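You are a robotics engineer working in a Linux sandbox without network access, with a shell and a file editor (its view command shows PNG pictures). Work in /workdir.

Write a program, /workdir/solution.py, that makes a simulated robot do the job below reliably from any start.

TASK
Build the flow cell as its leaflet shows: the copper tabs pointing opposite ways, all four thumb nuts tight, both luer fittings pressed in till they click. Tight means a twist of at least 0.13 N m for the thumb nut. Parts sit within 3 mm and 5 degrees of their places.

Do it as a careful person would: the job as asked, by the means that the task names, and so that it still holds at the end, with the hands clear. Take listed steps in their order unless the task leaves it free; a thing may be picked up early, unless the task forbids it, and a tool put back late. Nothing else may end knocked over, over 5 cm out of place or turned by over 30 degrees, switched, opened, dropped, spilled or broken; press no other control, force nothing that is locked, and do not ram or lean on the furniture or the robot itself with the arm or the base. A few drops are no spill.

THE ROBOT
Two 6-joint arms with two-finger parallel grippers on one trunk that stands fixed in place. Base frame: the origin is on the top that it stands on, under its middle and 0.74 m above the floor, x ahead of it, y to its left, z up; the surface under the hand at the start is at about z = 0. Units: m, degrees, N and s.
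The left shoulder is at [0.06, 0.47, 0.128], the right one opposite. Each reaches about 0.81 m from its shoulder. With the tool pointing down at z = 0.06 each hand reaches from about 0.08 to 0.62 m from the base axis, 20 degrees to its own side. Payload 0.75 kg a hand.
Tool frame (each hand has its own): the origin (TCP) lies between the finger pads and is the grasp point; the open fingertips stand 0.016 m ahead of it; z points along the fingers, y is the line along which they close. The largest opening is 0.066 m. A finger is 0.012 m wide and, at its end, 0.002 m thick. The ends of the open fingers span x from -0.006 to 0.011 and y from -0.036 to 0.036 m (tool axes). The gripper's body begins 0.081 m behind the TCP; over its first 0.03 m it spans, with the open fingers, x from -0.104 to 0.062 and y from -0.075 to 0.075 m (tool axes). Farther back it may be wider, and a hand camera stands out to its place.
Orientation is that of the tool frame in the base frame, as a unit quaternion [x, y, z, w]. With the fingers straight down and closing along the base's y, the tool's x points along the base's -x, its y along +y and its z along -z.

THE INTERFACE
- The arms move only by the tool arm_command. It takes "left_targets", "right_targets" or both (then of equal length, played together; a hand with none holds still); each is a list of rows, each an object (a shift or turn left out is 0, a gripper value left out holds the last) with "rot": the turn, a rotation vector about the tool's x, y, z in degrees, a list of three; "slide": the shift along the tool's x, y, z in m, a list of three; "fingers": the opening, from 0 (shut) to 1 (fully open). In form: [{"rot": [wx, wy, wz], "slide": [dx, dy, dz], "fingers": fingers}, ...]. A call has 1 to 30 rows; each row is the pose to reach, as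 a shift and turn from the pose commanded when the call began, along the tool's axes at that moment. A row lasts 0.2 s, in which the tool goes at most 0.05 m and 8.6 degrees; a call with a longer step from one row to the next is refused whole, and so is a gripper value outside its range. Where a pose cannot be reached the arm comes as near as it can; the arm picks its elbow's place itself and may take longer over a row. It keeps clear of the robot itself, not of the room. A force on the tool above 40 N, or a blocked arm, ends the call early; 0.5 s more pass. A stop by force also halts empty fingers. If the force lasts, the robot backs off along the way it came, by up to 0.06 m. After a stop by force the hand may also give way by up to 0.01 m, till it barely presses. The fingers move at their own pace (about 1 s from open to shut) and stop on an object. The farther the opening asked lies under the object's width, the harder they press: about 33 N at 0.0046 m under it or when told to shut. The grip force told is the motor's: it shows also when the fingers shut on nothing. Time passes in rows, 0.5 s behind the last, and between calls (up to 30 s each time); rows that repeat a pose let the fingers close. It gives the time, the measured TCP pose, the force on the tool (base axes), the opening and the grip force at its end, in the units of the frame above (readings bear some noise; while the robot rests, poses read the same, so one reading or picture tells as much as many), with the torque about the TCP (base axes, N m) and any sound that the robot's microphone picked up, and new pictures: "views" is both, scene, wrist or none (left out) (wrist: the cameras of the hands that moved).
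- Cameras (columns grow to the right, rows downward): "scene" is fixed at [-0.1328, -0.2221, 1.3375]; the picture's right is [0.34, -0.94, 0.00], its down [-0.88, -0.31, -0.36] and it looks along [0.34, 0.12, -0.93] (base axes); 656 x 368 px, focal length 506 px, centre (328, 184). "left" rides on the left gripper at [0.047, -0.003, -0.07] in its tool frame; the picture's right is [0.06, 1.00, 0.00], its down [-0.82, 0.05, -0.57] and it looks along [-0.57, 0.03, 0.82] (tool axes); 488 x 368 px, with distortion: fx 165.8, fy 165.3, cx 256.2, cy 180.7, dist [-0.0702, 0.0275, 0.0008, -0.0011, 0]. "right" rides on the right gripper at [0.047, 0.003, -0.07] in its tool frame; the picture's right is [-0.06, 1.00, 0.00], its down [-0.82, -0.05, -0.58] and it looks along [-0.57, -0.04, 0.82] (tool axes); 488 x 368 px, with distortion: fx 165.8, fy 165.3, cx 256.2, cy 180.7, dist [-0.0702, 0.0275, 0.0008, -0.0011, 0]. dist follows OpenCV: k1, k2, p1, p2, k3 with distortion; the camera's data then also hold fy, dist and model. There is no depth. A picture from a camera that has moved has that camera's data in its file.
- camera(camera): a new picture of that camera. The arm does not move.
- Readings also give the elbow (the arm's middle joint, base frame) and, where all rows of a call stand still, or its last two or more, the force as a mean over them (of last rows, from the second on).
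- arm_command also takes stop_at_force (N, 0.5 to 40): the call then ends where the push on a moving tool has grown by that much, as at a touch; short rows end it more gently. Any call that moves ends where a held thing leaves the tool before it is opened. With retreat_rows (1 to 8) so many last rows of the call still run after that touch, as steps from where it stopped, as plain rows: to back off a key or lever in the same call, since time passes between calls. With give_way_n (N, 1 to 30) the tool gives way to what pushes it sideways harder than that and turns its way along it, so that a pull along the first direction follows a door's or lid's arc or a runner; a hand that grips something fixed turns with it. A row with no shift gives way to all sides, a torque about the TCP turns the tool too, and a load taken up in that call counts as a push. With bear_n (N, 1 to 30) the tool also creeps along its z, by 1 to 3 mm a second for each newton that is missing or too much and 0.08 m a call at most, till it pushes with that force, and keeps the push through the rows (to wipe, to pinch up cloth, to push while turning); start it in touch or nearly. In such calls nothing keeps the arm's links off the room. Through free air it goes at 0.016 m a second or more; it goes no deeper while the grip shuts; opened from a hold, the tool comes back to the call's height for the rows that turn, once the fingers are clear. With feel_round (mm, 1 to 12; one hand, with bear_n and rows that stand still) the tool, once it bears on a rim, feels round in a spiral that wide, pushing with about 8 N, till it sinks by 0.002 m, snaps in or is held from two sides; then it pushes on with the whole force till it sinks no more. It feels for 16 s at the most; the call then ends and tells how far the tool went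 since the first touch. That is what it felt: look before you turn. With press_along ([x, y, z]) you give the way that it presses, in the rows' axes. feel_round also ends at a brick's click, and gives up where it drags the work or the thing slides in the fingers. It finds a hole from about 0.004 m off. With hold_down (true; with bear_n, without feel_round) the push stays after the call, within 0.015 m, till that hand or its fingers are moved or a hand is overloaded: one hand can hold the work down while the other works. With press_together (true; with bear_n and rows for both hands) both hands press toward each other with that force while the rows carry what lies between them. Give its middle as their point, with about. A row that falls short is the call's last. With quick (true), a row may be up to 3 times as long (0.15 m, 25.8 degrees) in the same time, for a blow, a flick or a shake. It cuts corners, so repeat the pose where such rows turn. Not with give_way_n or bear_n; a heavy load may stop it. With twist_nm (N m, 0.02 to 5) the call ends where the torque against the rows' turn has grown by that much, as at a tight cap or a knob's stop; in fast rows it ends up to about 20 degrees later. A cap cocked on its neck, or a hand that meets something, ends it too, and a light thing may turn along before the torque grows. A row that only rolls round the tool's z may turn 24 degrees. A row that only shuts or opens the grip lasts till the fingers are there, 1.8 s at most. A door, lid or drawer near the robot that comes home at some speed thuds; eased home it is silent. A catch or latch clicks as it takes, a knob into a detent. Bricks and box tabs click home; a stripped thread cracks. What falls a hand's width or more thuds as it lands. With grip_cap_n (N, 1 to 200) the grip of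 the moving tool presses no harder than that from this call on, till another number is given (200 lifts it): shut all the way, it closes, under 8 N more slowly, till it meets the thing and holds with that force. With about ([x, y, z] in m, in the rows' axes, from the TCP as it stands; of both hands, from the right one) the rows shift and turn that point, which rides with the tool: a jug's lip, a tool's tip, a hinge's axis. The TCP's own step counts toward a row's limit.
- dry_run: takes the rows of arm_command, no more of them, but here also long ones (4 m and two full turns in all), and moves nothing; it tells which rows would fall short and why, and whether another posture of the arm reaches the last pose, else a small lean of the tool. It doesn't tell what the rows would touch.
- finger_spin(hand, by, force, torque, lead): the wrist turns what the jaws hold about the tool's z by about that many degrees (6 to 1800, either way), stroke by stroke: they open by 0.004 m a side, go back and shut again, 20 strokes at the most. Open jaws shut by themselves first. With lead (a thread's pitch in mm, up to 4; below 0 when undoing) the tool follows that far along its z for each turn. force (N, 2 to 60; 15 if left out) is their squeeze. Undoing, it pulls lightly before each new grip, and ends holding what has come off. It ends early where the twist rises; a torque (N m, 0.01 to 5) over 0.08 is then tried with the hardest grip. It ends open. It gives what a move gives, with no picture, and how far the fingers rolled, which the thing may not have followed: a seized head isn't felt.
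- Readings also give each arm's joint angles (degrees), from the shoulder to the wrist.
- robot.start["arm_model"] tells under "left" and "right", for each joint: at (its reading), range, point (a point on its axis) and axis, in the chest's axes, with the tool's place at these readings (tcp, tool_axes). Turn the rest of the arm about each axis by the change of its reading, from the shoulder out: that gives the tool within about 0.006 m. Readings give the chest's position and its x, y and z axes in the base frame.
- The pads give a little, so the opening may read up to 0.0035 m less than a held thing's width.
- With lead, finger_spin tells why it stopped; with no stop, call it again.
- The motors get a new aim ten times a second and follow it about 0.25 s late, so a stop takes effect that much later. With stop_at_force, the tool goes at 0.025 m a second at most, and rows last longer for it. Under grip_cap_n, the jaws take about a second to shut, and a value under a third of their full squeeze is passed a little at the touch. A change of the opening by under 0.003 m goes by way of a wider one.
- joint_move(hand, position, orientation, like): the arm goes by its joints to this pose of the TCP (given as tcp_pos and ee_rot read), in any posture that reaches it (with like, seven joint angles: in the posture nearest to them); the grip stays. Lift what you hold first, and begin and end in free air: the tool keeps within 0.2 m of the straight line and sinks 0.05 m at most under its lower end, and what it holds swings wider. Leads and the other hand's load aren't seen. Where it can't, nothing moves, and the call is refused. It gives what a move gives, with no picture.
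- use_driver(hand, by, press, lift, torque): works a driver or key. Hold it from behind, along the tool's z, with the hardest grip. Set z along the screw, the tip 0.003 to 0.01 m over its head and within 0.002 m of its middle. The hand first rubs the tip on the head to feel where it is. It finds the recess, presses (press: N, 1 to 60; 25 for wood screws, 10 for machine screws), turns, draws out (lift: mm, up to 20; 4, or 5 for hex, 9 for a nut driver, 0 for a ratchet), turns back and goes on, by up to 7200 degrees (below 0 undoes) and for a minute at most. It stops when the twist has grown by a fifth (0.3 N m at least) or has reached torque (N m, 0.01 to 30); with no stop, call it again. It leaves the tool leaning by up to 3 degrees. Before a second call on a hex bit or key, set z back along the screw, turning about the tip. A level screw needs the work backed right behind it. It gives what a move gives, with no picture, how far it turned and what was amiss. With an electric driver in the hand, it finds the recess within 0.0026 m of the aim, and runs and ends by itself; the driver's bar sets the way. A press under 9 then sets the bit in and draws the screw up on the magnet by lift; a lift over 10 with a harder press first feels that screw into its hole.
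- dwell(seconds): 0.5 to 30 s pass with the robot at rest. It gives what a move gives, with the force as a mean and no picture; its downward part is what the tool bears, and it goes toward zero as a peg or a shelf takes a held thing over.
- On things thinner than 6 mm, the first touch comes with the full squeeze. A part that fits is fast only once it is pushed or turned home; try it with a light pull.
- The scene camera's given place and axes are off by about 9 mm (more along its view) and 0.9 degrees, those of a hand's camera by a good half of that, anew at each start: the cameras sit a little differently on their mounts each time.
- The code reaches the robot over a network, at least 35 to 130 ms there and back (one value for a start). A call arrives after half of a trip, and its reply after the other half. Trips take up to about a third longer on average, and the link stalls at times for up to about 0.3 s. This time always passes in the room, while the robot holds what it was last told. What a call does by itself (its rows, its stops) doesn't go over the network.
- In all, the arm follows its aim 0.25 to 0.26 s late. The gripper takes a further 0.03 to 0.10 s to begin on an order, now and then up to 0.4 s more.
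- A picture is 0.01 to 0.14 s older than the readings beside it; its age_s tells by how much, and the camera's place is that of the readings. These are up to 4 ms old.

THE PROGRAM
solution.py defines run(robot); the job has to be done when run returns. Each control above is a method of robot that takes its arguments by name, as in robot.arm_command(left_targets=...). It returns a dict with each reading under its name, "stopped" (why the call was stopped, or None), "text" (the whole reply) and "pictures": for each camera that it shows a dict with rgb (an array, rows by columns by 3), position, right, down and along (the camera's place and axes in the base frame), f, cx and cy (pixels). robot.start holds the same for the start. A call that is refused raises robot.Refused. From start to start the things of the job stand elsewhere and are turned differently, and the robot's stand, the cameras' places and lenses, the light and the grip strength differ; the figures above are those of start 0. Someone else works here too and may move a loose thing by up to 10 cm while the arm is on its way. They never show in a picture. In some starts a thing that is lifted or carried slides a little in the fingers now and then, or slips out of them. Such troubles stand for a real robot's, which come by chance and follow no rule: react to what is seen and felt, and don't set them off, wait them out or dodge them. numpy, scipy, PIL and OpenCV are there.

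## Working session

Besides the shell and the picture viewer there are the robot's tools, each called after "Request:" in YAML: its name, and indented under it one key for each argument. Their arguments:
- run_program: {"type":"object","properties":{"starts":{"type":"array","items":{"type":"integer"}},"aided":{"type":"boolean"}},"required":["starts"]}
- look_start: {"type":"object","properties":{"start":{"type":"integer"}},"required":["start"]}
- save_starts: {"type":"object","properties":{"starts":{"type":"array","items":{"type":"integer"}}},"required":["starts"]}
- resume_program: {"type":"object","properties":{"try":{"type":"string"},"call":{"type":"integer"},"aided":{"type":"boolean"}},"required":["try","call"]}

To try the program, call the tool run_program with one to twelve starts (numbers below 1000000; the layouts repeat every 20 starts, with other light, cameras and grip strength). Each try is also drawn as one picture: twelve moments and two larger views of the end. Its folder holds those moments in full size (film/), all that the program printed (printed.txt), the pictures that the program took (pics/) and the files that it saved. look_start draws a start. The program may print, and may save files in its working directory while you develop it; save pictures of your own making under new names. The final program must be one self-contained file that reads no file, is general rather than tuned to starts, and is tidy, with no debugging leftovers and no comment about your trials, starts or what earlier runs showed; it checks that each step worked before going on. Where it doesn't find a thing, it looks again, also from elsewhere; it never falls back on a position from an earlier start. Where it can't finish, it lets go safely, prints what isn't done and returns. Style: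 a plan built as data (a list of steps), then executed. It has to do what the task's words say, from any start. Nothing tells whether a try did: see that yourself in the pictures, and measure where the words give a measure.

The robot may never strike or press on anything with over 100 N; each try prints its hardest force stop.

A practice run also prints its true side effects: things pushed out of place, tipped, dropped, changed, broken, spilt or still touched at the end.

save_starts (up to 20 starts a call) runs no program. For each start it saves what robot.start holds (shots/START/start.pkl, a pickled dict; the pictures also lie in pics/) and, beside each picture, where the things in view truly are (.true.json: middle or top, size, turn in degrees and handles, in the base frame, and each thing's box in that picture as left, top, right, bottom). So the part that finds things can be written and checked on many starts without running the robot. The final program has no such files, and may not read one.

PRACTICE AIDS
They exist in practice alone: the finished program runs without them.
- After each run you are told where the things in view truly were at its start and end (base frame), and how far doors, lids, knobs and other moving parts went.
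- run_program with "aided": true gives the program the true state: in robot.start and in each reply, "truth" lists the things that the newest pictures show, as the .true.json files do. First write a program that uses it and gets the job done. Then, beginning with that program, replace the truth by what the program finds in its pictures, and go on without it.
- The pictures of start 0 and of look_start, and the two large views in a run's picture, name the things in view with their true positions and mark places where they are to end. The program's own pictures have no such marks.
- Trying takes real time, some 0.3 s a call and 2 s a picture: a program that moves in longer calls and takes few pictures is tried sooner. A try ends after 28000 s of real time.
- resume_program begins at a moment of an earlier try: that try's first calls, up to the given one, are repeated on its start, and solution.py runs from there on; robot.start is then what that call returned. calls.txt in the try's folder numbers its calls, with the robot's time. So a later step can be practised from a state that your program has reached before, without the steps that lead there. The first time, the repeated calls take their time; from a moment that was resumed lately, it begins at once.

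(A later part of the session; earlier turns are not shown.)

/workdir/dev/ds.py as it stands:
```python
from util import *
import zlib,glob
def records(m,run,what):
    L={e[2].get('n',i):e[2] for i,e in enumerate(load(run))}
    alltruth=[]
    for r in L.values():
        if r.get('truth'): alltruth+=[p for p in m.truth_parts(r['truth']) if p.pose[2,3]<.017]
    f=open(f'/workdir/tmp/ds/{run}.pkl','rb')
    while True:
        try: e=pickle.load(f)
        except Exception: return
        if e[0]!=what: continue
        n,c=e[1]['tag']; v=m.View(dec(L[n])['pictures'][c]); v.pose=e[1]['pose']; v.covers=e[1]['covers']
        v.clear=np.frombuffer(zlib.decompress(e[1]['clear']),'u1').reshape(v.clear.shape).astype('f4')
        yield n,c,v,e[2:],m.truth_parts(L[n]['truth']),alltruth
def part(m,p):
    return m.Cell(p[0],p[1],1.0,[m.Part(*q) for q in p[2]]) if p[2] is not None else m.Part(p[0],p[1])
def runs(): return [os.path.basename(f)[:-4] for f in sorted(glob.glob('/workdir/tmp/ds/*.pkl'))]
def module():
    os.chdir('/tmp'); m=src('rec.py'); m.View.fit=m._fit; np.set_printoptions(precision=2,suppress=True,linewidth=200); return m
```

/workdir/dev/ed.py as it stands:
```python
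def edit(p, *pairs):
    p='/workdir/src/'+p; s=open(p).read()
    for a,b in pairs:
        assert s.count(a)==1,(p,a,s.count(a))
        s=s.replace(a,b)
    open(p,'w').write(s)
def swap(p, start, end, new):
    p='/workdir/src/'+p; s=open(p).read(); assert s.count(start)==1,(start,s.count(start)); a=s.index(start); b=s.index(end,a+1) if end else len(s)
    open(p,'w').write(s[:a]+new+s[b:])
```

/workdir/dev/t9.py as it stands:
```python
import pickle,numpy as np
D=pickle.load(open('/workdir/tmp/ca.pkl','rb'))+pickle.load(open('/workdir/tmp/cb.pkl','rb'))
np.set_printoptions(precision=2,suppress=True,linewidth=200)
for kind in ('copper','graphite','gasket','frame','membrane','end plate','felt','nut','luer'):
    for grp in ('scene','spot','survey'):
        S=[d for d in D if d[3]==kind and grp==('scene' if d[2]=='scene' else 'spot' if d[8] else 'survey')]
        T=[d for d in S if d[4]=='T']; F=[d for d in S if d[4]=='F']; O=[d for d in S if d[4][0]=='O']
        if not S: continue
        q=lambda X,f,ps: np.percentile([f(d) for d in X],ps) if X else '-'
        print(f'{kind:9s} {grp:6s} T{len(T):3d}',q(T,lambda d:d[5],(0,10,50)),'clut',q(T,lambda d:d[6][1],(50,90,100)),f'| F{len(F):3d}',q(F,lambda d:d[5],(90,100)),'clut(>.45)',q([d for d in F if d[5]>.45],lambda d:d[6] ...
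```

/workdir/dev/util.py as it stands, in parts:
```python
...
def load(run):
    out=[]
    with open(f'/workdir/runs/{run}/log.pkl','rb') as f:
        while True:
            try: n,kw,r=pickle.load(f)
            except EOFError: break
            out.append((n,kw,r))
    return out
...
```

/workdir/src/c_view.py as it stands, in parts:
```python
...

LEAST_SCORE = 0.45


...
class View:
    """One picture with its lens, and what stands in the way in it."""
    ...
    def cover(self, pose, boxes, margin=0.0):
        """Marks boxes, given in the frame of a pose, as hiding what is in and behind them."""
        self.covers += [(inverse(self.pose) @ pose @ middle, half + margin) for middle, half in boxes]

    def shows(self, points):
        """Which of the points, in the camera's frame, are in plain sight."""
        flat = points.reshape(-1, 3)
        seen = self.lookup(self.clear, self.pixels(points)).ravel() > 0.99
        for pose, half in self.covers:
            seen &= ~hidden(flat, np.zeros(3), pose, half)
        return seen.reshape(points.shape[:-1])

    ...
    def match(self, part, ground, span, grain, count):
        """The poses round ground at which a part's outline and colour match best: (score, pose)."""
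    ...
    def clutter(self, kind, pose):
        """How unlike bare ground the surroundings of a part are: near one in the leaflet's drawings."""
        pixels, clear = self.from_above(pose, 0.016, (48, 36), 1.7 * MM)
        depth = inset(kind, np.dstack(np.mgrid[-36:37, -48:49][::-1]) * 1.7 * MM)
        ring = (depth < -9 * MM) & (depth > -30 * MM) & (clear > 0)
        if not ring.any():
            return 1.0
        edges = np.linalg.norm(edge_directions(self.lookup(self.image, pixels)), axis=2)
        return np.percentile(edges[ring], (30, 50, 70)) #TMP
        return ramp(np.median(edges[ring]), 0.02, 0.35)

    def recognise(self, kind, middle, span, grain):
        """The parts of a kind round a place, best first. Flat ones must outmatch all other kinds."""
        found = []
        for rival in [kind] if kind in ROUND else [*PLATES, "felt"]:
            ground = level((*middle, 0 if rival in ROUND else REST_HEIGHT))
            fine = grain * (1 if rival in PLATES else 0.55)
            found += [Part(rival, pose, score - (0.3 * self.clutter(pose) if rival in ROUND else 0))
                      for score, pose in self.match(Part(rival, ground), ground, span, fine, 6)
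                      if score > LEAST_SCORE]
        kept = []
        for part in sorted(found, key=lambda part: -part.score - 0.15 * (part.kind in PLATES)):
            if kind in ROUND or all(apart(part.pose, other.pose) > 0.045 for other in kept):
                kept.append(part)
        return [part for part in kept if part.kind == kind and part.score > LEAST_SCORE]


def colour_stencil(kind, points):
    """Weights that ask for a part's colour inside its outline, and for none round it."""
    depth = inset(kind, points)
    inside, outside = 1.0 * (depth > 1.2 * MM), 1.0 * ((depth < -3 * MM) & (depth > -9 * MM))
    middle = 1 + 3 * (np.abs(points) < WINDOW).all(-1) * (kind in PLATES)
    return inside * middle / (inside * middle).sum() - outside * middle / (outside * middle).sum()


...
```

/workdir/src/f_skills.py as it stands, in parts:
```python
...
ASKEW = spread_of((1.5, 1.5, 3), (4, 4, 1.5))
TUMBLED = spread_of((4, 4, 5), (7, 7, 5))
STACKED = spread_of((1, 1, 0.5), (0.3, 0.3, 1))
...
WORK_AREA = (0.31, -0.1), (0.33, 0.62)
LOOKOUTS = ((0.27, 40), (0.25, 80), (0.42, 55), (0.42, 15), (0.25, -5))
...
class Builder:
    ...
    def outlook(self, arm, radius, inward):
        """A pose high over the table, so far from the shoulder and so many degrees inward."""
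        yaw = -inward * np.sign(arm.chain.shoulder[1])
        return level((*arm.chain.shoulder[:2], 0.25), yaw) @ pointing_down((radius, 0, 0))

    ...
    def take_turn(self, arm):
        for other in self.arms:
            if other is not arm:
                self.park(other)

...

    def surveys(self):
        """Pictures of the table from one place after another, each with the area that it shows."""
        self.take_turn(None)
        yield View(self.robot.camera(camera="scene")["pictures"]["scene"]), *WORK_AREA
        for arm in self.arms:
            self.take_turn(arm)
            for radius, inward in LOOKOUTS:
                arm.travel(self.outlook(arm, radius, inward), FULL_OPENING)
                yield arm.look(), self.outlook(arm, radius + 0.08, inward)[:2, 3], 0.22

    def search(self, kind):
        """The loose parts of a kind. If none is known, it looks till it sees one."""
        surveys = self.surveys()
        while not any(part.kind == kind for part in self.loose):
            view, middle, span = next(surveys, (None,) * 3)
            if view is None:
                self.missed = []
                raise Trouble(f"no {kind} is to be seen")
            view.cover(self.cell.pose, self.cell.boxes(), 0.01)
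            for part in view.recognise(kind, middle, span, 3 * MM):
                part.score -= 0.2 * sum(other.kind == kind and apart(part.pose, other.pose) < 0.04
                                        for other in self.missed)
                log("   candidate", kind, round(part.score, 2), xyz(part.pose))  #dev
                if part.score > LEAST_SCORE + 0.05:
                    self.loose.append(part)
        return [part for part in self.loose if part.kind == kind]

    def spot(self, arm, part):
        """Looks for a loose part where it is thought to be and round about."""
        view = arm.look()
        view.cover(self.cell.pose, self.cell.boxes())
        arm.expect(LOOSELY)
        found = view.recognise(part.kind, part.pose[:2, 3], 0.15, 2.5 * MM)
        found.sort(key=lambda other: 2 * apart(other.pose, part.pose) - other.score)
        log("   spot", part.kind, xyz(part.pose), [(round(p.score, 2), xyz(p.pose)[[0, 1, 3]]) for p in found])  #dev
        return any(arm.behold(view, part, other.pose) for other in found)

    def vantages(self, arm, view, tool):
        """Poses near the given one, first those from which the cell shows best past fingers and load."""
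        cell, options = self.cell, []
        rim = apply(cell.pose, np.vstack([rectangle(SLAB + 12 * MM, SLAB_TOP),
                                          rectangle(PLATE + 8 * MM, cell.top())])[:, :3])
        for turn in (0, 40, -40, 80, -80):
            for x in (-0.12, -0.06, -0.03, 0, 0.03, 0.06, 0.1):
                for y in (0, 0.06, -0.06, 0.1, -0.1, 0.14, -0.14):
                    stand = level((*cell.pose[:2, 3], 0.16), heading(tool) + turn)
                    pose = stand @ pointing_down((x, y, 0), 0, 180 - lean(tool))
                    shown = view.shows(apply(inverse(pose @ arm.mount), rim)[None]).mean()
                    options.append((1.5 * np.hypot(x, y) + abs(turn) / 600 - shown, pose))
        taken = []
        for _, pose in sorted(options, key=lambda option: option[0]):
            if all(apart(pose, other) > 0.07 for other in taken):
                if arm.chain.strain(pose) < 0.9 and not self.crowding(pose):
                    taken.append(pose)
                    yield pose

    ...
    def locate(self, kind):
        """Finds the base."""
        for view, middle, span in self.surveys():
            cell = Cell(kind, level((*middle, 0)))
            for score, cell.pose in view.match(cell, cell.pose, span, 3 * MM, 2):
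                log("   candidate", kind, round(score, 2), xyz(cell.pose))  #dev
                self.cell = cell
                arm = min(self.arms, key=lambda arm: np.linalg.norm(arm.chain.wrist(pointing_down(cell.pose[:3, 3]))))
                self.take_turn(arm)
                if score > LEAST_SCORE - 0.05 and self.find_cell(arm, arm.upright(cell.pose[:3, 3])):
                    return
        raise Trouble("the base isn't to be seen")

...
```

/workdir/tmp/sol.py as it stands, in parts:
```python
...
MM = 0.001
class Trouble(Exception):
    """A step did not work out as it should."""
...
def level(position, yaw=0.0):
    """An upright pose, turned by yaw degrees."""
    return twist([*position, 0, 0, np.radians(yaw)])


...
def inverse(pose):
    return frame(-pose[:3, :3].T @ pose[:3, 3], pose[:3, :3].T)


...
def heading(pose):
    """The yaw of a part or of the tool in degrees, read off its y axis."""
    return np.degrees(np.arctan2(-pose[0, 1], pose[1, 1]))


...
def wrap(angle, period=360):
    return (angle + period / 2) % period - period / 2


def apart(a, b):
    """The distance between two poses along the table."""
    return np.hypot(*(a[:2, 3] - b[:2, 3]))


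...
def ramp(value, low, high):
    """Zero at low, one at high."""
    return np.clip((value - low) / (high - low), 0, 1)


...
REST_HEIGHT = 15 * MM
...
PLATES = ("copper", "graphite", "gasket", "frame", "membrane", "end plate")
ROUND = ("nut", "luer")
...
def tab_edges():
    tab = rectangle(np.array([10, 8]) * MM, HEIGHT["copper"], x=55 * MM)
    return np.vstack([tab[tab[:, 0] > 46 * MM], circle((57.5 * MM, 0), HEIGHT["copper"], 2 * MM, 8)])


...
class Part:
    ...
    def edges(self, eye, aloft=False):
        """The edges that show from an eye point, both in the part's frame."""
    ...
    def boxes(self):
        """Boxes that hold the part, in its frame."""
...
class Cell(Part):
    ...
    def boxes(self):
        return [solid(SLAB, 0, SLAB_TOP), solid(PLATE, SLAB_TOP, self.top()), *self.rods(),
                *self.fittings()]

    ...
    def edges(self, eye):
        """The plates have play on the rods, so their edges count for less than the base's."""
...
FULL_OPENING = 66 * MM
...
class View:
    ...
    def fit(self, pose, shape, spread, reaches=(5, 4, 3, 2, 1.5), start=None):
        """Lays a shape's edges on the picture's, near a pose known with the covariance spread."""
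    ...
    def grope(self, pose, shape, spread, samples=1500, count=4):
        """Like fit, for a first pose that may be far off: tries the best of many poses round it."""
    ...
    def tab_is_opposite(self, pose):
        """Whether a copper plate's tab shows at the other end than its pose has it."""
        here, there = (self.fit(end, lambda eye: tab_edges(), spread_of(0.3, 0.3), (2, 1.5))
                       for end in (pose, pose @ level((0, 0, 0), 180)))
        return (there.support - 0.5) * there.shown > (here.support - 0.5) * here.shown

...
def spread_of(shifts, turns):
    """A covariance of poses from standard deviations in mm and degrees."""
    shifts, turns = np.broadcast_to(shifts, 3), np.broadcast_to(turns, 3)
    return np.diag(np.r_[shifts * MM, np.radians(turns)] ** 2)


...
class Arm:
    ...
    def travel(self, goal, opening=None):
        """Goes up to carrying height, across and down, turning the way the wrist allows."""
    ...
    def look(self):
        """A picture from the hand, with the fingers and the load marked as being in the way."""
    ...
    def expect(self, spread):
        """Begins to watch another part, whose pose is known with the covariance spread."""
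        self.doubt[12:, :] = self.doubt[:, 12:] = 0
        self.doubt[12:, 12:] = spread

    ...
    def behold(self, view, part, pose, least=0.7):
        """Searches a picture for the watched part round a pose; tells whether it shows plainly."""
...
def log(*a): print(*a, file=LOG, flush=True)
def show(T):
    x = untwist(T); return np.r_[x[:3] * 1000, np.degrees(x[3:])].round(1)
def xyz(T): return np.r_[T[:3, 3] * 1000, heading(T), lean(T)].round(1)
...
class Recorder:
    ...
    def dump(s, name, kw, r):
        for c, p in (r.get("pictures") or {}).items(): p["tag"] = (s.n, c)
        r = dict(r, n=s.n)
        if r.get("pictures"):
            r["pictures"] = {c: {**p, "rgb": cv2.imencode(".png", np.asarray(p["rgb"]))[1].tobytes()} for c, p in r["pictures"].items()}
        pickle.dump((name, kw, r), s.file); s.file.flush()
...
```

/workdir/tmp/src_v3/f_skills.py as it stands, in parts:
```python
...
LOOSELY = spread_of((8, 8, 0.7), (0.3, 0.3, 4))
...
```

```bash
cd /workdir/dev && cat >> t9.py <<'E'
print('----')
for d in D:
    if d[4]!='T' and d[5]>.47 and d[6][1]<.13: print(d[0][-2:],d[1],d[2][0],d[3],d[4],round(d[5],2),d[6],d[7].round())
print('---- true')
best={}
for d in D:
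    if d[4]=='T' and not any(e[4]=='T' and e[:4]==d[:4] and e[5]>d[5] and np.hypot(*(e[7]-d[7]))<60 for e in D if e[1]==d[1]):
        if d[6][1]>.05 or d[5]<.6: print(d[0][-2:],d[1],d[2][0],d[3],d[4],round(d[5],2),d[6],d[7].round())
E
python3 t9.py | sed -n '/----/,$p' | awk '{k=$1 $4 $5 $NF; if(!(k in s)){s[k]=1; print}}' | head -90
```

```text
----
41 170 s felt F 0.52 [0.01 0.11 0.34] [ 582. -107.]
41 170 s felt F 0.49 [0.01 0.08 0.26] [ 574. -140.]
41 170 s felt F 0.49 [0.01 0.1  0.24] [619. 504.]
41 690 r nut F 0.63 [0.   0.01 0.37] [ 627. -160.]
41 690 r nut O:flow cell leaflet 0.56 [0.   0.06 0.45] [630. -96.]
41 1265 r luer O:luer 0.9 [0.01 0.01 0.02] [495. -85.]
43 191 s felt F 0.62 [0.   0.01 0.08] [ 409. -714.]
43 191 s felt F 0.51 [0.01 0.1  0.33] [562.  12.]
43 191 s felt F 0.48 [0.   0.   0.03] [421. 509.]
43 537 r nut F 0.71 [0.02 0.13 0.51] [605. -85.]
43 599 l nut O:flow cell leaflet 0.69 [0.   0.02 0.21] [649.  -5.]
43 599 l nut F 0.56 [0.   0.   0.17] [617. -47.]
43 602 r nut F 0.78 [0.03 0.12 0.46] [602. -99.]
43 753 s luer F 0.57 [0.01 0.07 0.16] [622. 110.]
46 191 s felt F 0.49 [0.01 0.05 0.2 ] [ 378. -659.]
47 184 s felt F 0.51 [0.01 0.11 0.29] [564. -80.]
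47 184 s felt F 0.49 [0.01 0.07 0.23] [ 558. -113.]
47 184 s felt F 0.48 [0.05 0.11 0.23] [ 640. -272.]
49 115 s gasket O:gasket 0.8 [0.   0.01 0.04] [457. 275.]
49 331 r felt F 0.64 [0.02 0.11 0.37] [559. -46.]
50 18 r copper O:membrane 0.53 [0.   0.01 0.04] [ 263. -319.]
52 965 s luer F 0.7 [0.02 0.1  0.22] [595. -67.]
54 34 r copper O:end plate 0.5 [0.01 0.09 0.43] [347.  42.]
54 209 s felt F 0.58 [0.02 0.09 0.26] [ 546. -204.]
54 209 s felt F 0.49 [0.02 0.08 0.25] [ 538. -225.]
54 231 r felt F 0.47 [0.   0.02 0.2 ] [ 572. -257.]
54 239 r felt F 0.47 [0.   0.05 0.19] [ 690. -206.]
55 18 r copper O:membrane 0.55 [0.01 0.01 0.06] [ 257. -420.]
56 168 s felt F 0.47 [0.01 0.1  0.27] [534. -60.]
56 613 r nut F 0.52 [0.02 0.12 0.51] [648. -74.]
57 207 r felt F 0.51 [0.01 0.05 0.32] [ 575. -194.]
59 18 r copper O:membrane 0.49 [0.01 0.02 0.12] [ 187. -322.]
59 200 s felt F 0.49 [0.01 0.02 0.19] [ 313. -616.]
59 468 r nut O:nut 0.5 [0.   0.01 0.05] [393. -28.]
59 468 r nut O:nut 0.49 [0.   0.01 0.04] [432. -19.]
---- true
41 72 r gasket T 0.8 [0.05 0.26 0.65] [281.  55.]
41 823 r nut T 0.49 [0.01 0.03 0.21] [ 328. -188.]
41 881 l nut T 0.49 [0.   0.01 0.05] [ 324. -159.]
41 930 r nut T 0.39 [0.   0.01 0.01] [ 325. -190.]
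43 42 s graphite T 0.72 [0.02 0.07 0.44] [ 169. -244.]
43 42 s graphite T 0.53 [0.01 0.01 0.04] [331. 182.]
43 71 l gasket T 0.49 [0.01 0.03 0.06] [314. 284.]
43 753 s luer T 0.6 [0.   0.01 0.13] [ 434. -242.]
43 804 r luer T 0.53 [0.02 0.05 0.46] [ 415. -284.]
43 869 r luer T 0.52 [0.01 0.05 0.39] [ 418. -279.]
46 46 s graphite T 0.71 [0.02 0.18 0.54] [ 262. -226.]
46 46 s graphite T 0.57 [0.01 0.02 0.05] [439. 116.]
46 85 l gasket T 0.85 [0.01 0.06 0.47] [444. 236.]
46 85 l gasket T 0.53 [0.08 0.25 0.56] [352. 116.]
47 81 l gasket T 0.83 [0.02 0.06 0.51] [425. 180.]
47 105 s frame T 0.78 [0.02 0.12 0.48] [259.  77.]
47 161 r frame T 0.83 [0.02 0.06 0.35] [260.  37.]
49 51 s graphite T 0.66 [0.02 0.06 0.28] [ 310. -148.]
49 115 s gasket T 0.82 [0.03 0.1  0.37] [352. 158.]
49 117 l gasket T 0.74 [0.01 0.08 0.38] [322. 150.]
49 231 s frame T 0.78 [0.03 0.1  0.39] [262. 167.]
49 378 l gasket T 0.85 [0.02 0.18 0.59] [430. 245.]
49 441 l copper T 0.47 [0.   0.01 0.02] [249. 266.]
49 466 l copper T 0.79 [0.01 0.06 0.28] [250. 265.]
49 472 l copper T 0.44 [0.01 0.04 0.13] [254. 280.]
50 68 s gasket T 0.82 [0.02 0.06 0.31] [340. 146.]
50 93 s frame T 0.82 [0.02 0.05 0.4 ] [253. 143.]
50 516 r nut T 0.58 [0.   0.   0.01] [154.  58.]
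50 569 r nut T 0.51 [0.   0.   0.01] [157.  66.]
52 63 s graphite T 0.71 [0.02 0.14 0.57] [ 271. -295.]
52 168 r gasket T 0.84 [0.09 0.38 0.66] [277.  60.]
52 168 r gasket T 0.42 [0.01 0.08 0.49] [304. 210.]
52 320 l gasket T 0.83 [0.02 0.1  0.46] [310. 203.]
52 382 l graphite T 0.56 [0.   0.01 0.02] [366.  99.]
52 541 r end plate T 0.5 [0.   0.01 0.02] [229. 174.]
52 693 r nut T 0.5 [0.01 0.01 0.02] [402. -93.]
54 16 s copper T 0.39 [0.   0.01 0.01] [ 358. -523.]
54 18 r copper T 0.48 [0.   0.01 0.03] [256.  38.]
54 26 r copper T 0.59 [0.   0.01 0.03] [256.  36.]
54 32 r copper T 0.7 [0.   0.13 0.44] [255.  41.]
54 65 s graphite T 0.66 [0.01 0.05 0.39] [ 259. -370.]
54 65 s graphite T 0.58 [0.01 0.02 0.09] [433. -79.]
54 90 s gasket T 0.79 [0.02 0.06 0.32] [343. -82.]
54 92 r gasket T 0.84 [0.02 0.08 0.42] [343. -90.]
54 92 r gasket T 0.6 [0.01 0.05 0.43] [433.  33.]
54 115 s frame T 0.54 [0.01 0.02 0.17] [ 346. -367.]
55 42 s graphite T 0.75 [0.02 0.11 0.54] [ 253. -301.]
55 70 r gasket T 0.85 [0.03 0.23 0.6 ] [290.  68.]
56 45 s graphite T 0.68 [0.03 0.2  0.55] [ 247. -187.]
56 45 s graphite T 0.58 [0.01 0.02 0.06] [343.  95.]
56 47 r graphite T 0.71 [0.02 0.12 0.49] [ 260. -177.]
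56 73 l gasket T 0.84 [0.02 0.07 0.31] [258. 114.]
56 508 r nut T 0.45 [0.   0.01 0.01] [435. -41.]
```

```bash
cd /workdir/dev && cat > t10.py <<'E'
from ds import *
m=module(); out=[]
for run in sys.argv[2:]:
    for n,c,v,(p,pose,spread,least,tool),truth,alltruth in records(m,run,'beh'):
        P=part(m,p)
        if P.kind=='cell': continue
        f=v.grope(m.inverse(v.pose)@pose,P.edges,spread); W=v.pose@f.pose
        near=[(m.apart(W,t.pose),t) for t in alltruth if t.kind==P.kind]; d,t=min(near+[(9,None)],key=lambda x:x[0])
        tab=None
        if P.kind=='copper' and t is not None and d<.02:
            a,b=(v.fit(end,lambda eye:m.tab_edges(),m.spread_of(.3,.3),(2,1.5)) for end in (f.pose,f.pose@m.level((0,0,0),180)))
            tab=(round(m.wrap(m.heading(W)-m.heading(t.pose))),np.round([a.support,a.shown,b.support,b.shown],2).tolist(),bool(v.tab_is_opposite(f.pose)))
        out.append((run,n,P.kind,d<.015,f.support,f.shown,tool[2,3],tab))
pickle.dump(out,open(f'/workdir/tmp/{sys.argv[1]}.pkl','wb'))
E
export OMP_NUM_THREADS=1 OPENBLAS_NUM_THREADS=1; python3 t10.py ca 025_start41 025_start43 025_start46 025_start47 025_start49 025_start50 & python3 t10.py cb 025_start52 025_start54 025_start55 025_start56 025_start57 025_start59; wait; python3 - <<'E'
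import pickle,numpy as np
D=pickle.load(open('/workdir/tmp/ca.pkl','rb'))+pickle.load(open('/workdir/tmp/cb.pkl','rb'))
np.set_printoptions(precision=2,suppress=True,linewidth=200)
for kind in ('copper','graphite','gasket','frame','membrane','end plate','felt','nut','luer'):
    for hi in (1,0):
        S=[d for d in D if d[2]==kind and (d[6]>.12)==hi]
        print(kind,'high' if hi else 'low',len(S),'T',np.sort([d[4] for d in S if d[3]])[:9],'F',np.sort([d[4] for d in S if not d[3]])[-8:],'shown',np.sort([d[5] for d in S if d[3]])[:3])
for d in D:
    if d[7] and (d[7][2] or abs(d[7][0])>90 or d[7][1][0]<.7 or d[7][1][2]>.3): print(d[0],d[1],round(d[4],2),d[7])
E
```

```text
copper high 19 T [0.84 0.95 0.97 0.98 0.99 0.99 0.99 1.   1.  ] F [1.] shown [0.97 1.   1.  ]
copper low 19 T [0.94 0.95 0.97 0.97 0.97 0.98 0.98 0.98 0.98] F [] shown [0.88 0.89 0.94]
graphite high 21 T [0.9  0.94 0.94 0.95 0.96 0.96 0.96 0.96 0.97] F [1.] shown [0.98 1.   1.  ]
graphite low 21 T [0.91 0.92 0.92 0.95 0.95 0.95 0.96 0.96 0.97] F [0.96] shown [1. 1. 1.]
gasket high 21 T [0.97 1.   1.   1.   1.   1.   1.   1.   1.  ] F [] shown [0.96 1.   1.  ]
gasket low 21 T [0.99 0.99 0.99 0.99 0.99 1.   1.   1.   1.  ] F [] shown [0.99 1.   1.  ]
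frame high 26 T [0.94 0.95 0.96 0.98 0.99 0.99 0.99 0.99 0.99] F [] shown [1. 1. 1.]
frame low 24 T [0.91 0.93 0.94 0.95 0.96 0.96 0.97 0.97 0.98] F [] shown [1. 1. 1.]
membrane high 12 T [0.95 0.98 0.99 1.   1.   1.   1.   1.   1.  ] F [] shown [1. 1. 1.]
membrane low 12 T [0.98 1.   1.   1.   1.   1.   1.   1.   1.  ] F [] shown [1. 1. 1.]
end plate high 7 T [0.95 0.96 0.96 0.98 0.99 0.99 0.99] F [] shown [0.98 1.   1.  ]
end plate low 7 T [0.89 0.9  0.91 0.91 0.91 0.92 0.93] F [] shown [0.99 1.   1.  ]
felt high 53 T [0.83 0.91 0.91 0.93 0.95 0.95 0.95 0.95 0.96] F [0.85 0.85 0.86 0.86 0.87 0.93 0.94 1.  ] shown [1. 1. 1.]
felt low 25 T [0.9  0.92 0.93 0.93 0.94 0.94 0.95 0.96 0.96] F [0.16 0.22 0.34 0.52 0.55 0.59 0.78 0.93] shown [1. 1. 1.]
nut high 48 T [0.96 0.97 0.97 0.97 0.97 0.97 0.97 0.97 0.98] F [0.69 0.7  0.73 0.74 0.78 0.99 1.   1.  ] shown [1. 1. 1.]
nut low 31 T [0.   0.95 0.96 0.96 0.96 0.96 0.96 0.97 0.97] F [0.4  0.5  0.95 0.96 1.  ] shown [1. 1. 1.]
luer high 19 T [0.64 0.65 0.66 0.66 0.67 0.7  0.71 0.72 0.75] F [0.58 0.85] shown [1. 1. 1.]
luer low 14 T [0.63 0.64 0.64 0.72 0.78 0.81 0.82 0.83 0.87] F [0.92] shown [1. 1. 1.]
025_start41 20 1.0 (1, [0.0, 0.0, 0.23, 1.0], False)
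025_start41 542 0.84 (-179, [0.0, 1.0, 0.0, 0.0], True)
025_start41 546 0.94 (-179, [0.0, 0.0, 1.0, 1.0], True)
025_start49 20 0.99 (2, [0.96, 1.0, 0.31, 1.0], False)
025_start56 20 0.98 (0, [0.84, 1.0, 0.33, 1.0], False)
```

```bash
cd /workdir/dev && python3 - <<'E'
from ed import *
edit('c_view.py',("LEAST_SCORE = 0.45\n","FAINT, PLAIN = 0.25, 0.5\n"),
("""        return np.percentile(edges[ring], (30, 50, 70)) #TMP
        return ramp(np.median(edges[ring]), 0.02, 0.35)
""","""        return ramp(np.median(edges[ring]), 0.03, 0.2)
"""))
swap('c_view.py','    def recognise(self','def colour_stencil','''    def recognise(self, kind, middle, span, grain):
        """The parts of a kind round a place, best first.

        Flat ones must outmatch all other kinds; small ones are easily mistaken, so they must match better.
        """
        found = []
        for rival in [kind] if kind in ROUND else [*PLATES, "felt"]:
            ground, small = level((*middle, 0 if rival in ROUND else REST_HEIGHT)), rival not in PLATES
            for score, pose in self.match(Part(rival, ground), ground, span, grain * (1 - 0.45 * small), 6):
                found.append(Part(rival, pose, score - (small and 0.15 + 0.3 * self.clutter(rival, pose))))
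        kept = []
        for part in sorted(found, key=lambda part: -part.score):
            if kind in ROUND or all(apart(part.pose, other.pose) > 0.045 for other in kept):
                kept.append(part)
        return [part for part in kept if part.kind == kind and part.score > FAINT]


''')
swap('f_skills.py','    def surveys(self','    def vantages(self','''    def surveys(self):
        """Pictures of the table from one place after another, each with the area that it shows."""
        def overview():
            return View(self.robot.camera(camera="scene")["pictures"]["scene"]), *WORK_AREA

        self.take_turn(None)
        yield overview()
        for arm in self.arms:
            self.take_turn(arm)
            for radius, inward in LOOKOUTS:
                arm.travel(self.outlook(arm, radius, inward), FULL_OPENING)
                if radius < 0.3:
                    yield overview()
                yield arm.look(), self.outlook(arm, radius + 0.08, inward)[:2, 3], 0.22

    def search(self, kind):
        """The loose parts of a kind. If none is known, it looks till one shows plainly."""
        doubtful, surveys = [], self.surveys()
        while not any(part.kind == kind for part in self.loose):
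            view, middle, span = next(surveys, (None,) * 3)
            if view is None and not doubtful:
                self.missed = []
                raise Trouble(f"no {kind} is to be seen")
            if view is None:
                self.loose.append(max(doubtful, key=lambda part: part.score))
                break
            view.cover(self.cell.pose, self.cell.boxes(), 0.01)
            for part in view.recognise(kind, middle, span, 3 * MM):
                part.score -= 0.15 * sum(other.kind == kind and apart(part.pose, other.pose) < 0.04
                                         for other in self.missed)
                if part.score > PLAIN - 0.1: log("   candidate", kind, round(part.score, 2), xyz(part.pose))  #dev
                if part.score > PLAIN - 0.1:
                    (self.loose if part.score > PLAIN else doubtful).append(part)
        return [part for part in self.loose if part.kind == kind]

    def spot(self, arm, part):
        """Looks for a loose part where it is thought to be, where glare is forgiven, and round about."""
        view = arm.look()
        view.cover(self.cell.pose, self.cell.boxes())
        found = [other for other in view.recognise(part.kind, part.pose[:2, 3], 0.15, 2.5 * MM)
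                 if other.score > PLAIN or (part.kind != "felt" and apart(other.pose, part.pose) < 0.04)]
        found.sort(key=lambda other: 2 * apart(other.pose, part.pose) - other.score)
        log("   spot", part.kind, xyz(part.pose), [(round(float(p.score), 2), xyz(p.pose)[[0, 1, 3]].round().tolist()) for p in found])  #dev
        for other in found:
            for spread in (LOOSELY, TUMBLED)[:1 + (part.kind not in ROUND)]:
                arm.expect(spread)
                if arm.behold(view, part, other.pose, SUPPORT.get(part.kind, 0.8)):
                    return True
        return False

''')
edit('f_skills.py',("score > LEAST_SCORE - 0.05 and","score > PLAIN - 0.1 and"),
 ("TUMBLED = ",'SUPPORT = {"nut": 0.85, "luer": 0.75}\nTUMBLED = '))
E
grep -n LEAST_SCORE ../src/*.py; cat > t11.py <<'E'
from ds import *
import time
m=module(); out=[]
for run in sys.argv[2:]:
    for n,c,v,(p,spread,tool,load_),truth,alltruth in records(m,run,'gl'):
        P=part(m,p); pose=m.inverse(v.pose)@P.pose
        a=v.fit(pose,P.edges,spread,(3,2,2,1.5)); t=time.process_time()
        b=v.grope(pose,P.edges,spread,700); k=0
        if not (b.support>.75 or b.shown<.1): b=v.grope(pose,P.edges,spread+m.NUDGED,700); k=1
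        out.append((run,n,P.kind,load_ and load_[0],a.support,b.support,b.shown,k,m.show(m.inverse(pose)@a.pose),m.show(m.inverse(pose)@b.pose),time.process_time()-t))
pickle.dump(out,open(f'/workdir/tmp/{sys.argv[1]}.pkl','wb'))
E
export OMP_NUM_THREADS=1 OPENBLAS_NUM_THREADS=1; python3 t11.py ca 025_start43 025_start46  025_start49 & python3 t11.py cb 025_start52 025_start50 025_start59; wait; python3 - <<'E'
import pickle,numpy as np
D=pickle.load(open('/workdir/tmp/ca.pkl','rb'))+pickle.load(open('/workdir/tmp/cb.pkl','rb'))
np.set_printoptions(precision=1,suppress=True,linewidth=200)
print(len(D),np.mean([d[-1] for d in D]),'narrow<.65',sum(d[4]<.65 for d in D),'new<.65',sum(d[5]<.65 for d in D),'second',sum(d[7] for d in D))
k=0
for d in D:
    if np.abs(d[8]-d[9]).max()>1.2 or d[5]<.7:
        k+=1
        if k%3==0: print(d[0][-2:],d[1],d[2],d[3],round(d[4],2),round(d[5],2),round(d[6],2),d[7],d[8],d[9])
print(k)
E
```

```text
603 0.6164527899767825 narrow<.65 189 new<.65 13 second 107
43 128 cell frame 0.45 1.0 0.13 0 [ 0.7  0.1  1.2 -0.1 -0.1 -0. ] [ 2.7  0.1  1.1 -0.1 -0.2  0. ]
43 153 cell membrane 0.44 1.0 0.16 0 [ 0.8  0.5  0.9 -0.1 -0.1 -0.1] [ 2.8  0.5  0.8 -0.  -0.2 -0. ]
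43 491 cell nut 0.67 0.67 0.67 1 [ 0.   0.1 -0.3  0.  -0.  -0. ] [ 0.   0.1 -0.3  0.  -0.1 -0.1]
46 207 frame felt 0.57 0.98 0.34 0 [-0.8 -0.3  0.4 -0.   0.  -0.4] [ 2.8 -0.4  0.5 -0.2 -0.  -0.3]
46 215 frame felt 0.28 0.86 0.35 1 [ 0.2 -0.  -0.7  0.1  0.1 -0. ] [ 4.1 -0.  -0.6 -0.  -0.2  0.1]
46 221 frame felt 0.26 0.81 0.34 1 [ 0.5 -0.1 -0.3  0.   0.   0.1] [ 3.4 -0.1 -0.2 -0.  -0.2  0. ]
49 33 cell copper 0.43 1.0 0.13 0 [-0.7  0.4 -0.7  0.1 -0.  -0. ] [-3.2  0.3 -0.6  0.1 -0.  -0.1]
49 39 cell copper 0.42 1.0 0.12 0 [-0.5  0.6 -0.8  0.1 -0.1 -0. ] [-3.   0.4 -0.7  0.1 -0.1 -0.2]
49 45 cell copper 0.39 1.0 0.1 0 [-0.7  0.9 -0.7  0.2 -0.1 -0. ] [-3.1  0.8 -0.7  0.2 -0.1 -0.2]
49 71 cell graphite 0.31 0.97 0.23 0 [ 0.3 -0.2 -1.  -0.   0.  -0. ] [-4.1 -0.2 -0.8  0.   0.  -0. ]
49 77 cell graphite 0.47 0.95 0.23 0 [-1.7  0.1 -1.   0.   0.  -0. ] [-4.   0.  -1.   0.1 -0.  -0.1]
49 83 cell graphite 0.4 0.96 0.23 0 [-1.7  0.2 -1.1  0.   0.  -0. ] [-4.   0.1 -1.   0.1 -0.  -0.1]
49 93 cell graphite 0.44 0.97 0.24 0 [-1.5  0.5 -0.8  0.1 -0.   0. ] [-3.8  0.5 -0.9  0.   0.   0.1]
49 99 cell graphite 0.44 0.96 0.24 0 [-1.7  0.6 -0.9  0.1 -0.  -0. ] [-4.   0.6 -1.   0.1  0.   0. ]
49 105 cell graphite 0.55 0.95 0.23 0 [-1.5  0.9 -0.7  0.1 -0.   0. ] [-3.8  0.9 -0.7  0.1 -0.   0. ]
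49 130 cell gasket 0.52 0.87 0.22 0 [ 1.1  0.7 -0.5  0.2 -0.   0.1] [-4.3  0.6 -0.7  0.4  0.1 -0.1]
49 137 cell gasket 0.5 0.81 0.21 1 [ 0.1 -0.2  0.2 -0.  -0.  -0. ] [-5.4 -0.5  0.   0.1 -0.1 -0.2]
49 143 cell gasket 0.57 0.8 0.2 1 [-0.2 -0.3  0.4 -0.  -0.  -0. ] [-5.3 -0.7  0.3  0.1 -0.2 -0.6]
49 149 cell gasket 0.53 0.9 0.19 1 [ 0.1  0.2 -0.1  0.  -0.   0. ] [-4.7 -0.3  0.2  0.1 -0.2 -0.7]
49 161 cell gasket 0.55 0.83 0.21 1 [ 0.6 -0.  -0.9  0.2 -0.1 -0. ] [-4.9 -0.2 -0.9  0.4 -0.2 -0.3]
49 167 cell gasket 0.54 0.79 0.21 1 [-0.   0.1  0.1 -0.   0.   0. ] [-5.  -0.   0.1  0.1 -0.1 -0.1]
49 173 cell gasket 0.48 0.89 0.21 1 [ 0.1  0.1  0.1  0.  -0.   0. ] [-5.1 -0.3  0.1  0.1 -0.1 -0.7]
49 197 cell gasket 0.55 0.88 0.22 1 [-0.1  0.   0.3 -0.   0.   0. ] [-5.  -0.6  0.3  0.2 -0.2 -0.8]
49 203 cell gasket 0.54 0.83 0.21 1 [ 0.2 -0.1 -0.1 -0.   0.   0. ] [-5.  -0.4  0.1  0.1 -0.2 -0.2]
49 209 cell gasket 0.57 0.59 0.29 1 [ 0.2  0.3 -0.2  0.   0.   0. ] [ 0.5  0.3 -0.1  0.  -0.  -0.1]
49 244 cell frame 0.34 1.0 0.16 0 [ 0.2 -0.3 -0.1 -0.1  0.   0. ] [-2.7 -0.3 -0.3 -0.1  0.1  0.1]
49 250 cell frame 0.4 1.0 0.18 0 [-0.1  0.1 -0.3  0.   0.   0. ] [-2.5  0.2 -0.3  0.   0.1  0. ]
49 256 cell frame 0.41 1.0 0.15 0 [-0.2  0.2 -0.   0.  -0.   0. ] [-2.6  0.2 -0.2  0.   0.1  0. ]
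49 281 cell membrane 0.46 1.0 0.22 0 [-0.8  0.  -0.1  0.   0.   0.1] [-3.1  0.1 -0.1  0.   0.1  0.1]
49 419 cell graphite 0.49 0.81 0.24 1 [ 0.1  0.1 -0.1  0.  -0.   0.2] [ 0.6 -3.5  0.4 -0.   0.   0.8]
52 33 cell copper 0.32 0.95 0.16 0 [0.6 1.8 0.  0.1 0.1 0. ] [-3.7  1.7  0.1  0.1  0.   0. ]
52 39 cell copper 0.35 0.71 0.17 1 [-0.8  1.9  0.1  0.1  0.1  0. ] [-3.9 -1.9 -0.2 -0.1 -0.   0. ]
52 46 cell copper 0.4 0.94 0.16 0 [ 0.5  1.7  0.6 -0.  -0.   0.2] [-3.7  1.4  0.9  0.2 -0.   0.1]
52 84 cell graphite 0.22 0.86 0.24 0 [ 0.8 -1.  -0.  -0.  -0.  -0. ] [-3.6  2.6  0.7  0.2  0.1  0.1]
52 90 cell graphite 0.2 0.81 0.26 0 [ 0.7 -1.   0.4 -0.  -0.1 -0. ] [-3.8  2.7  0.5  0.1  0.1  0.1]
52 96 cell graphite 0.34 0.86 0.24 0 [0.9 2.3 0.9 0.2 0.  0.1] [-3.4  2.3  1.   0.1  0.   0.2]
52 106 cell graphite 0.41 0.88 0.27 0 [0.9 1.4 0.6 0.2 0.1 0.1] [-4.   1.4  0.4  0.2  0.1  0. ]
52 112 cell graphite 0.38 0.81 0.28 0 [0.6 2.  0.7 0.2 0.1 0.1] [-4.   2.1  0.5  0.2  0.2  0.1]
52 118 cell graphite 0.42 0.86 0.32 0 [1.1 1.7 0.2 0.2 0.1 0.1] [-3.8  1.7  0.3  0.1  0.1  0.1]
52 140 cell graphite 0.4 0.89 0.25 0 [1.1 2.1 0.8 0.3 0.  0.1] [-2.9  2.2  0.6  0.2  0.1  0.1]
52 148 cell graphite 0.34 0.86 0.23 0 [1.2 1.8 1.  0.3 0.  0.1] [-2.6  2.2  0.7  0.2  0.   0.2]
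52 339 cell gasket 0.47 0.76 0.28 1 [ 0.  -0.3  0.2  0.   0.   0. ] [ 5.7 -0.1 -0.2 -0.1 -0.   0.5]
52 345 cell gasket 0.47 0.77 0.34 1 [-0.1 -0.  -0.2 -0.1 -0.  -0. ] [ 5.8 -0.  -0.3 -0.1  0.   0.4]
52 351 cell gasket 0.5 0.77 0.35 1 [ 0.1 -0.2 -0.2 -0.  -0.   0. ] [ 5.9 -0.1 -0.3 -0.2  0.   0.2]
52 365 cell gasket 0.69 0.71 0.31 1 [-0.1 -0.2  0.   0.  -0.  -0. ] [ 1.1  0.1 -0.5 -0.2  0.1  0.2]
52 373 cell gasket 0.57 0.66 0.24 1 [-0.1 -0.1  0.  -0.   0.   0. ] [ 1.4  0.9 -0.2 -0.   0.  -0.6]
52 426 cell copper 0.2 0.63 0.39 1 [-0.1  0.1  0.1  0.   0.   0. ] [-2.6 -3.9 -2.9 -0.2  0.1  0.3]
52 434 cell copper 0.05 0.84 0.29 1 [ 0.2  0.9 -0.1  0.1  0.1  0. ] [ 3.5 -4.3 -2.5  0.2  0.   0.2]
52 443 cell copper 0.08 0.79 0.31 1 [-0.2  0.6 -0.1  0.   0.   0. ] [ 3.3 -4.  -2.7  0.3  0.1  0.3]
52 456 cell copper 0.21 0.68 0.49 1 [ 0.6 -0.5  1.  -0.  -0.1 -0.1] [-2.5 -3.8  1.8 -0.3 -0.2  0.3]
52 463 cell copper 0.09 0.72 0.32 1 [ 0.7 -0.3 -0.3  0.1 -0.   0. ] [ 3.6 -6.  -0.9 -0.2 -0.1 -0.3]
52 469 cell copper 0.12 0.61 0.3 1 [-0.5  0.8 -0.2  0.1  0.1  0. ] [ 1.1 -5.2  2.1  0.  -0.2 -0.5]
52 475 cell copper 0.12 0.52 0.31 1 [-0.8  0.1 -0.6 -0.   0.1 -0.1] [ 1.3 -5.9  0.9 -0.3 -0.1 -1.1]
52 503 cell copper 0.24 0.8 0.31 1 [ 0.2  0.1  0.4  0.1 -0.  -0.2] [ 5.4 -5.3 -1.3 -0.1 -0.  -0.1]
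52 509 cell copper 0.23 0.84 0.32 1 [ 0.   0.1  0.2  0.1  0.  -0.2] [ 4.6 -5.3 -0.8 -0.3 -0.1 -0.1]
52 515 cell copper 0.02 0.76 0.32 0 [-0.4  0.1 -0.5  0.   0.1 -0. ] [ 4.  -5.5 -0.5 -0.2 -0.4 -0.1]
50 56 cell graphite 0.66 0.97 0.17 0 [ 0.3  0.8  0.3  0.1  0.  -0.1] [ 2.4  1.1  0.6  0.1 -0.1  0.1]
50 82 cell gasket 0.66 0.88 0.3 0 [-0.7  0.2 -0.6 -0.1  0.  -0.1] [-2.9  0.  -0.6  0.2 -0.1  0. ]
50 108 cell frame 0.61 1.0 0.14 0 [-0.4  0.6  0.4  0.1  0.  -0.1] [ 1.8  0.8  0.8  0.1 -0.1  0.1]
50 125 cell frame 0.71 1.0 0.15 1 [ 0.4 -0.1  0.2 -0.  -0.   0. ] [ 2.8  0.2  0.1 -0.  -0.   0.3]
50 149 cell membrane 0.68 0.65 0.17 1 [ 0.1  0.2  0.1  0.  -0.  -0. ] [ 1.6 -1.1  0.2 -0.  -0.  -1.5]
50 197 cell felt 0.74 0.88 0.6 0 [ 0.1  1.   1.6  0.1 -0.1  0.2] [ 2.6  1.   1.8  0.2 -0.2  0.2]
50 204 frame felt 0.51 0.87 0.35 1 [-0.  -0.1 -0.1  0.  -0.   0. ] [ 3.8 -0.  -0.   0.  -0.   0. ]
50 210 frame felt 0.44 0.75 0.29 0 [ 0.   0.2 -0.1  0.   0.   0. ] [ 0.8 -0.3  2.  -0.  -1.   0. ]
50 350 cell gasket 0.75 0.86 0.32 0 [-0.6  0.9 -0.3  0.2 -0.  -0.1] [-2.3  0.8 -0.4  0.3 -0.  -0. ]
50 377 cell graphite 0.58 0.99 0.28 0 [ 0.5  0.8 -0.1  0.1 -0.1 -0. ] [-1.8  0.8  0.1 -0.   0.1 -0. ]
50 402 cell copper 0.55 0.91 0.27 1 [-0.2  0.2 -0.1  0.  -0.  -0. ] [-1.9  0.2 -0.1  0.   0.   0. ]
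50 427 cell end plate 0.6 0.94 0.37 0 [0.4 0.4 0.9 0.1 0.  0. ] [-2.4  0.5  1.   0.   0.1  0. ]
50 658 cell nut 0.77 0.86 0.44 1 [ 0.1 -0.1 -0.  -0.  -0.   0. ] [-1.2 -0.  -0.  -0.  -0.1  0.1]
59 33 cell copper 0.92 1.0 0.08 0 [-0.3 -1.7  0.  -0.1 -0.1  0. ] [-0.  -4.8  1.4 -0.3 -0.3  0. ]
59 920 end plate luer 0.6 0.67 0.06 0 [-0.1  0.2  0.4 -0.   0.  -0.1] [ 1.9  0.2  0.6 -0.1 -0.2  0.1]
215
```

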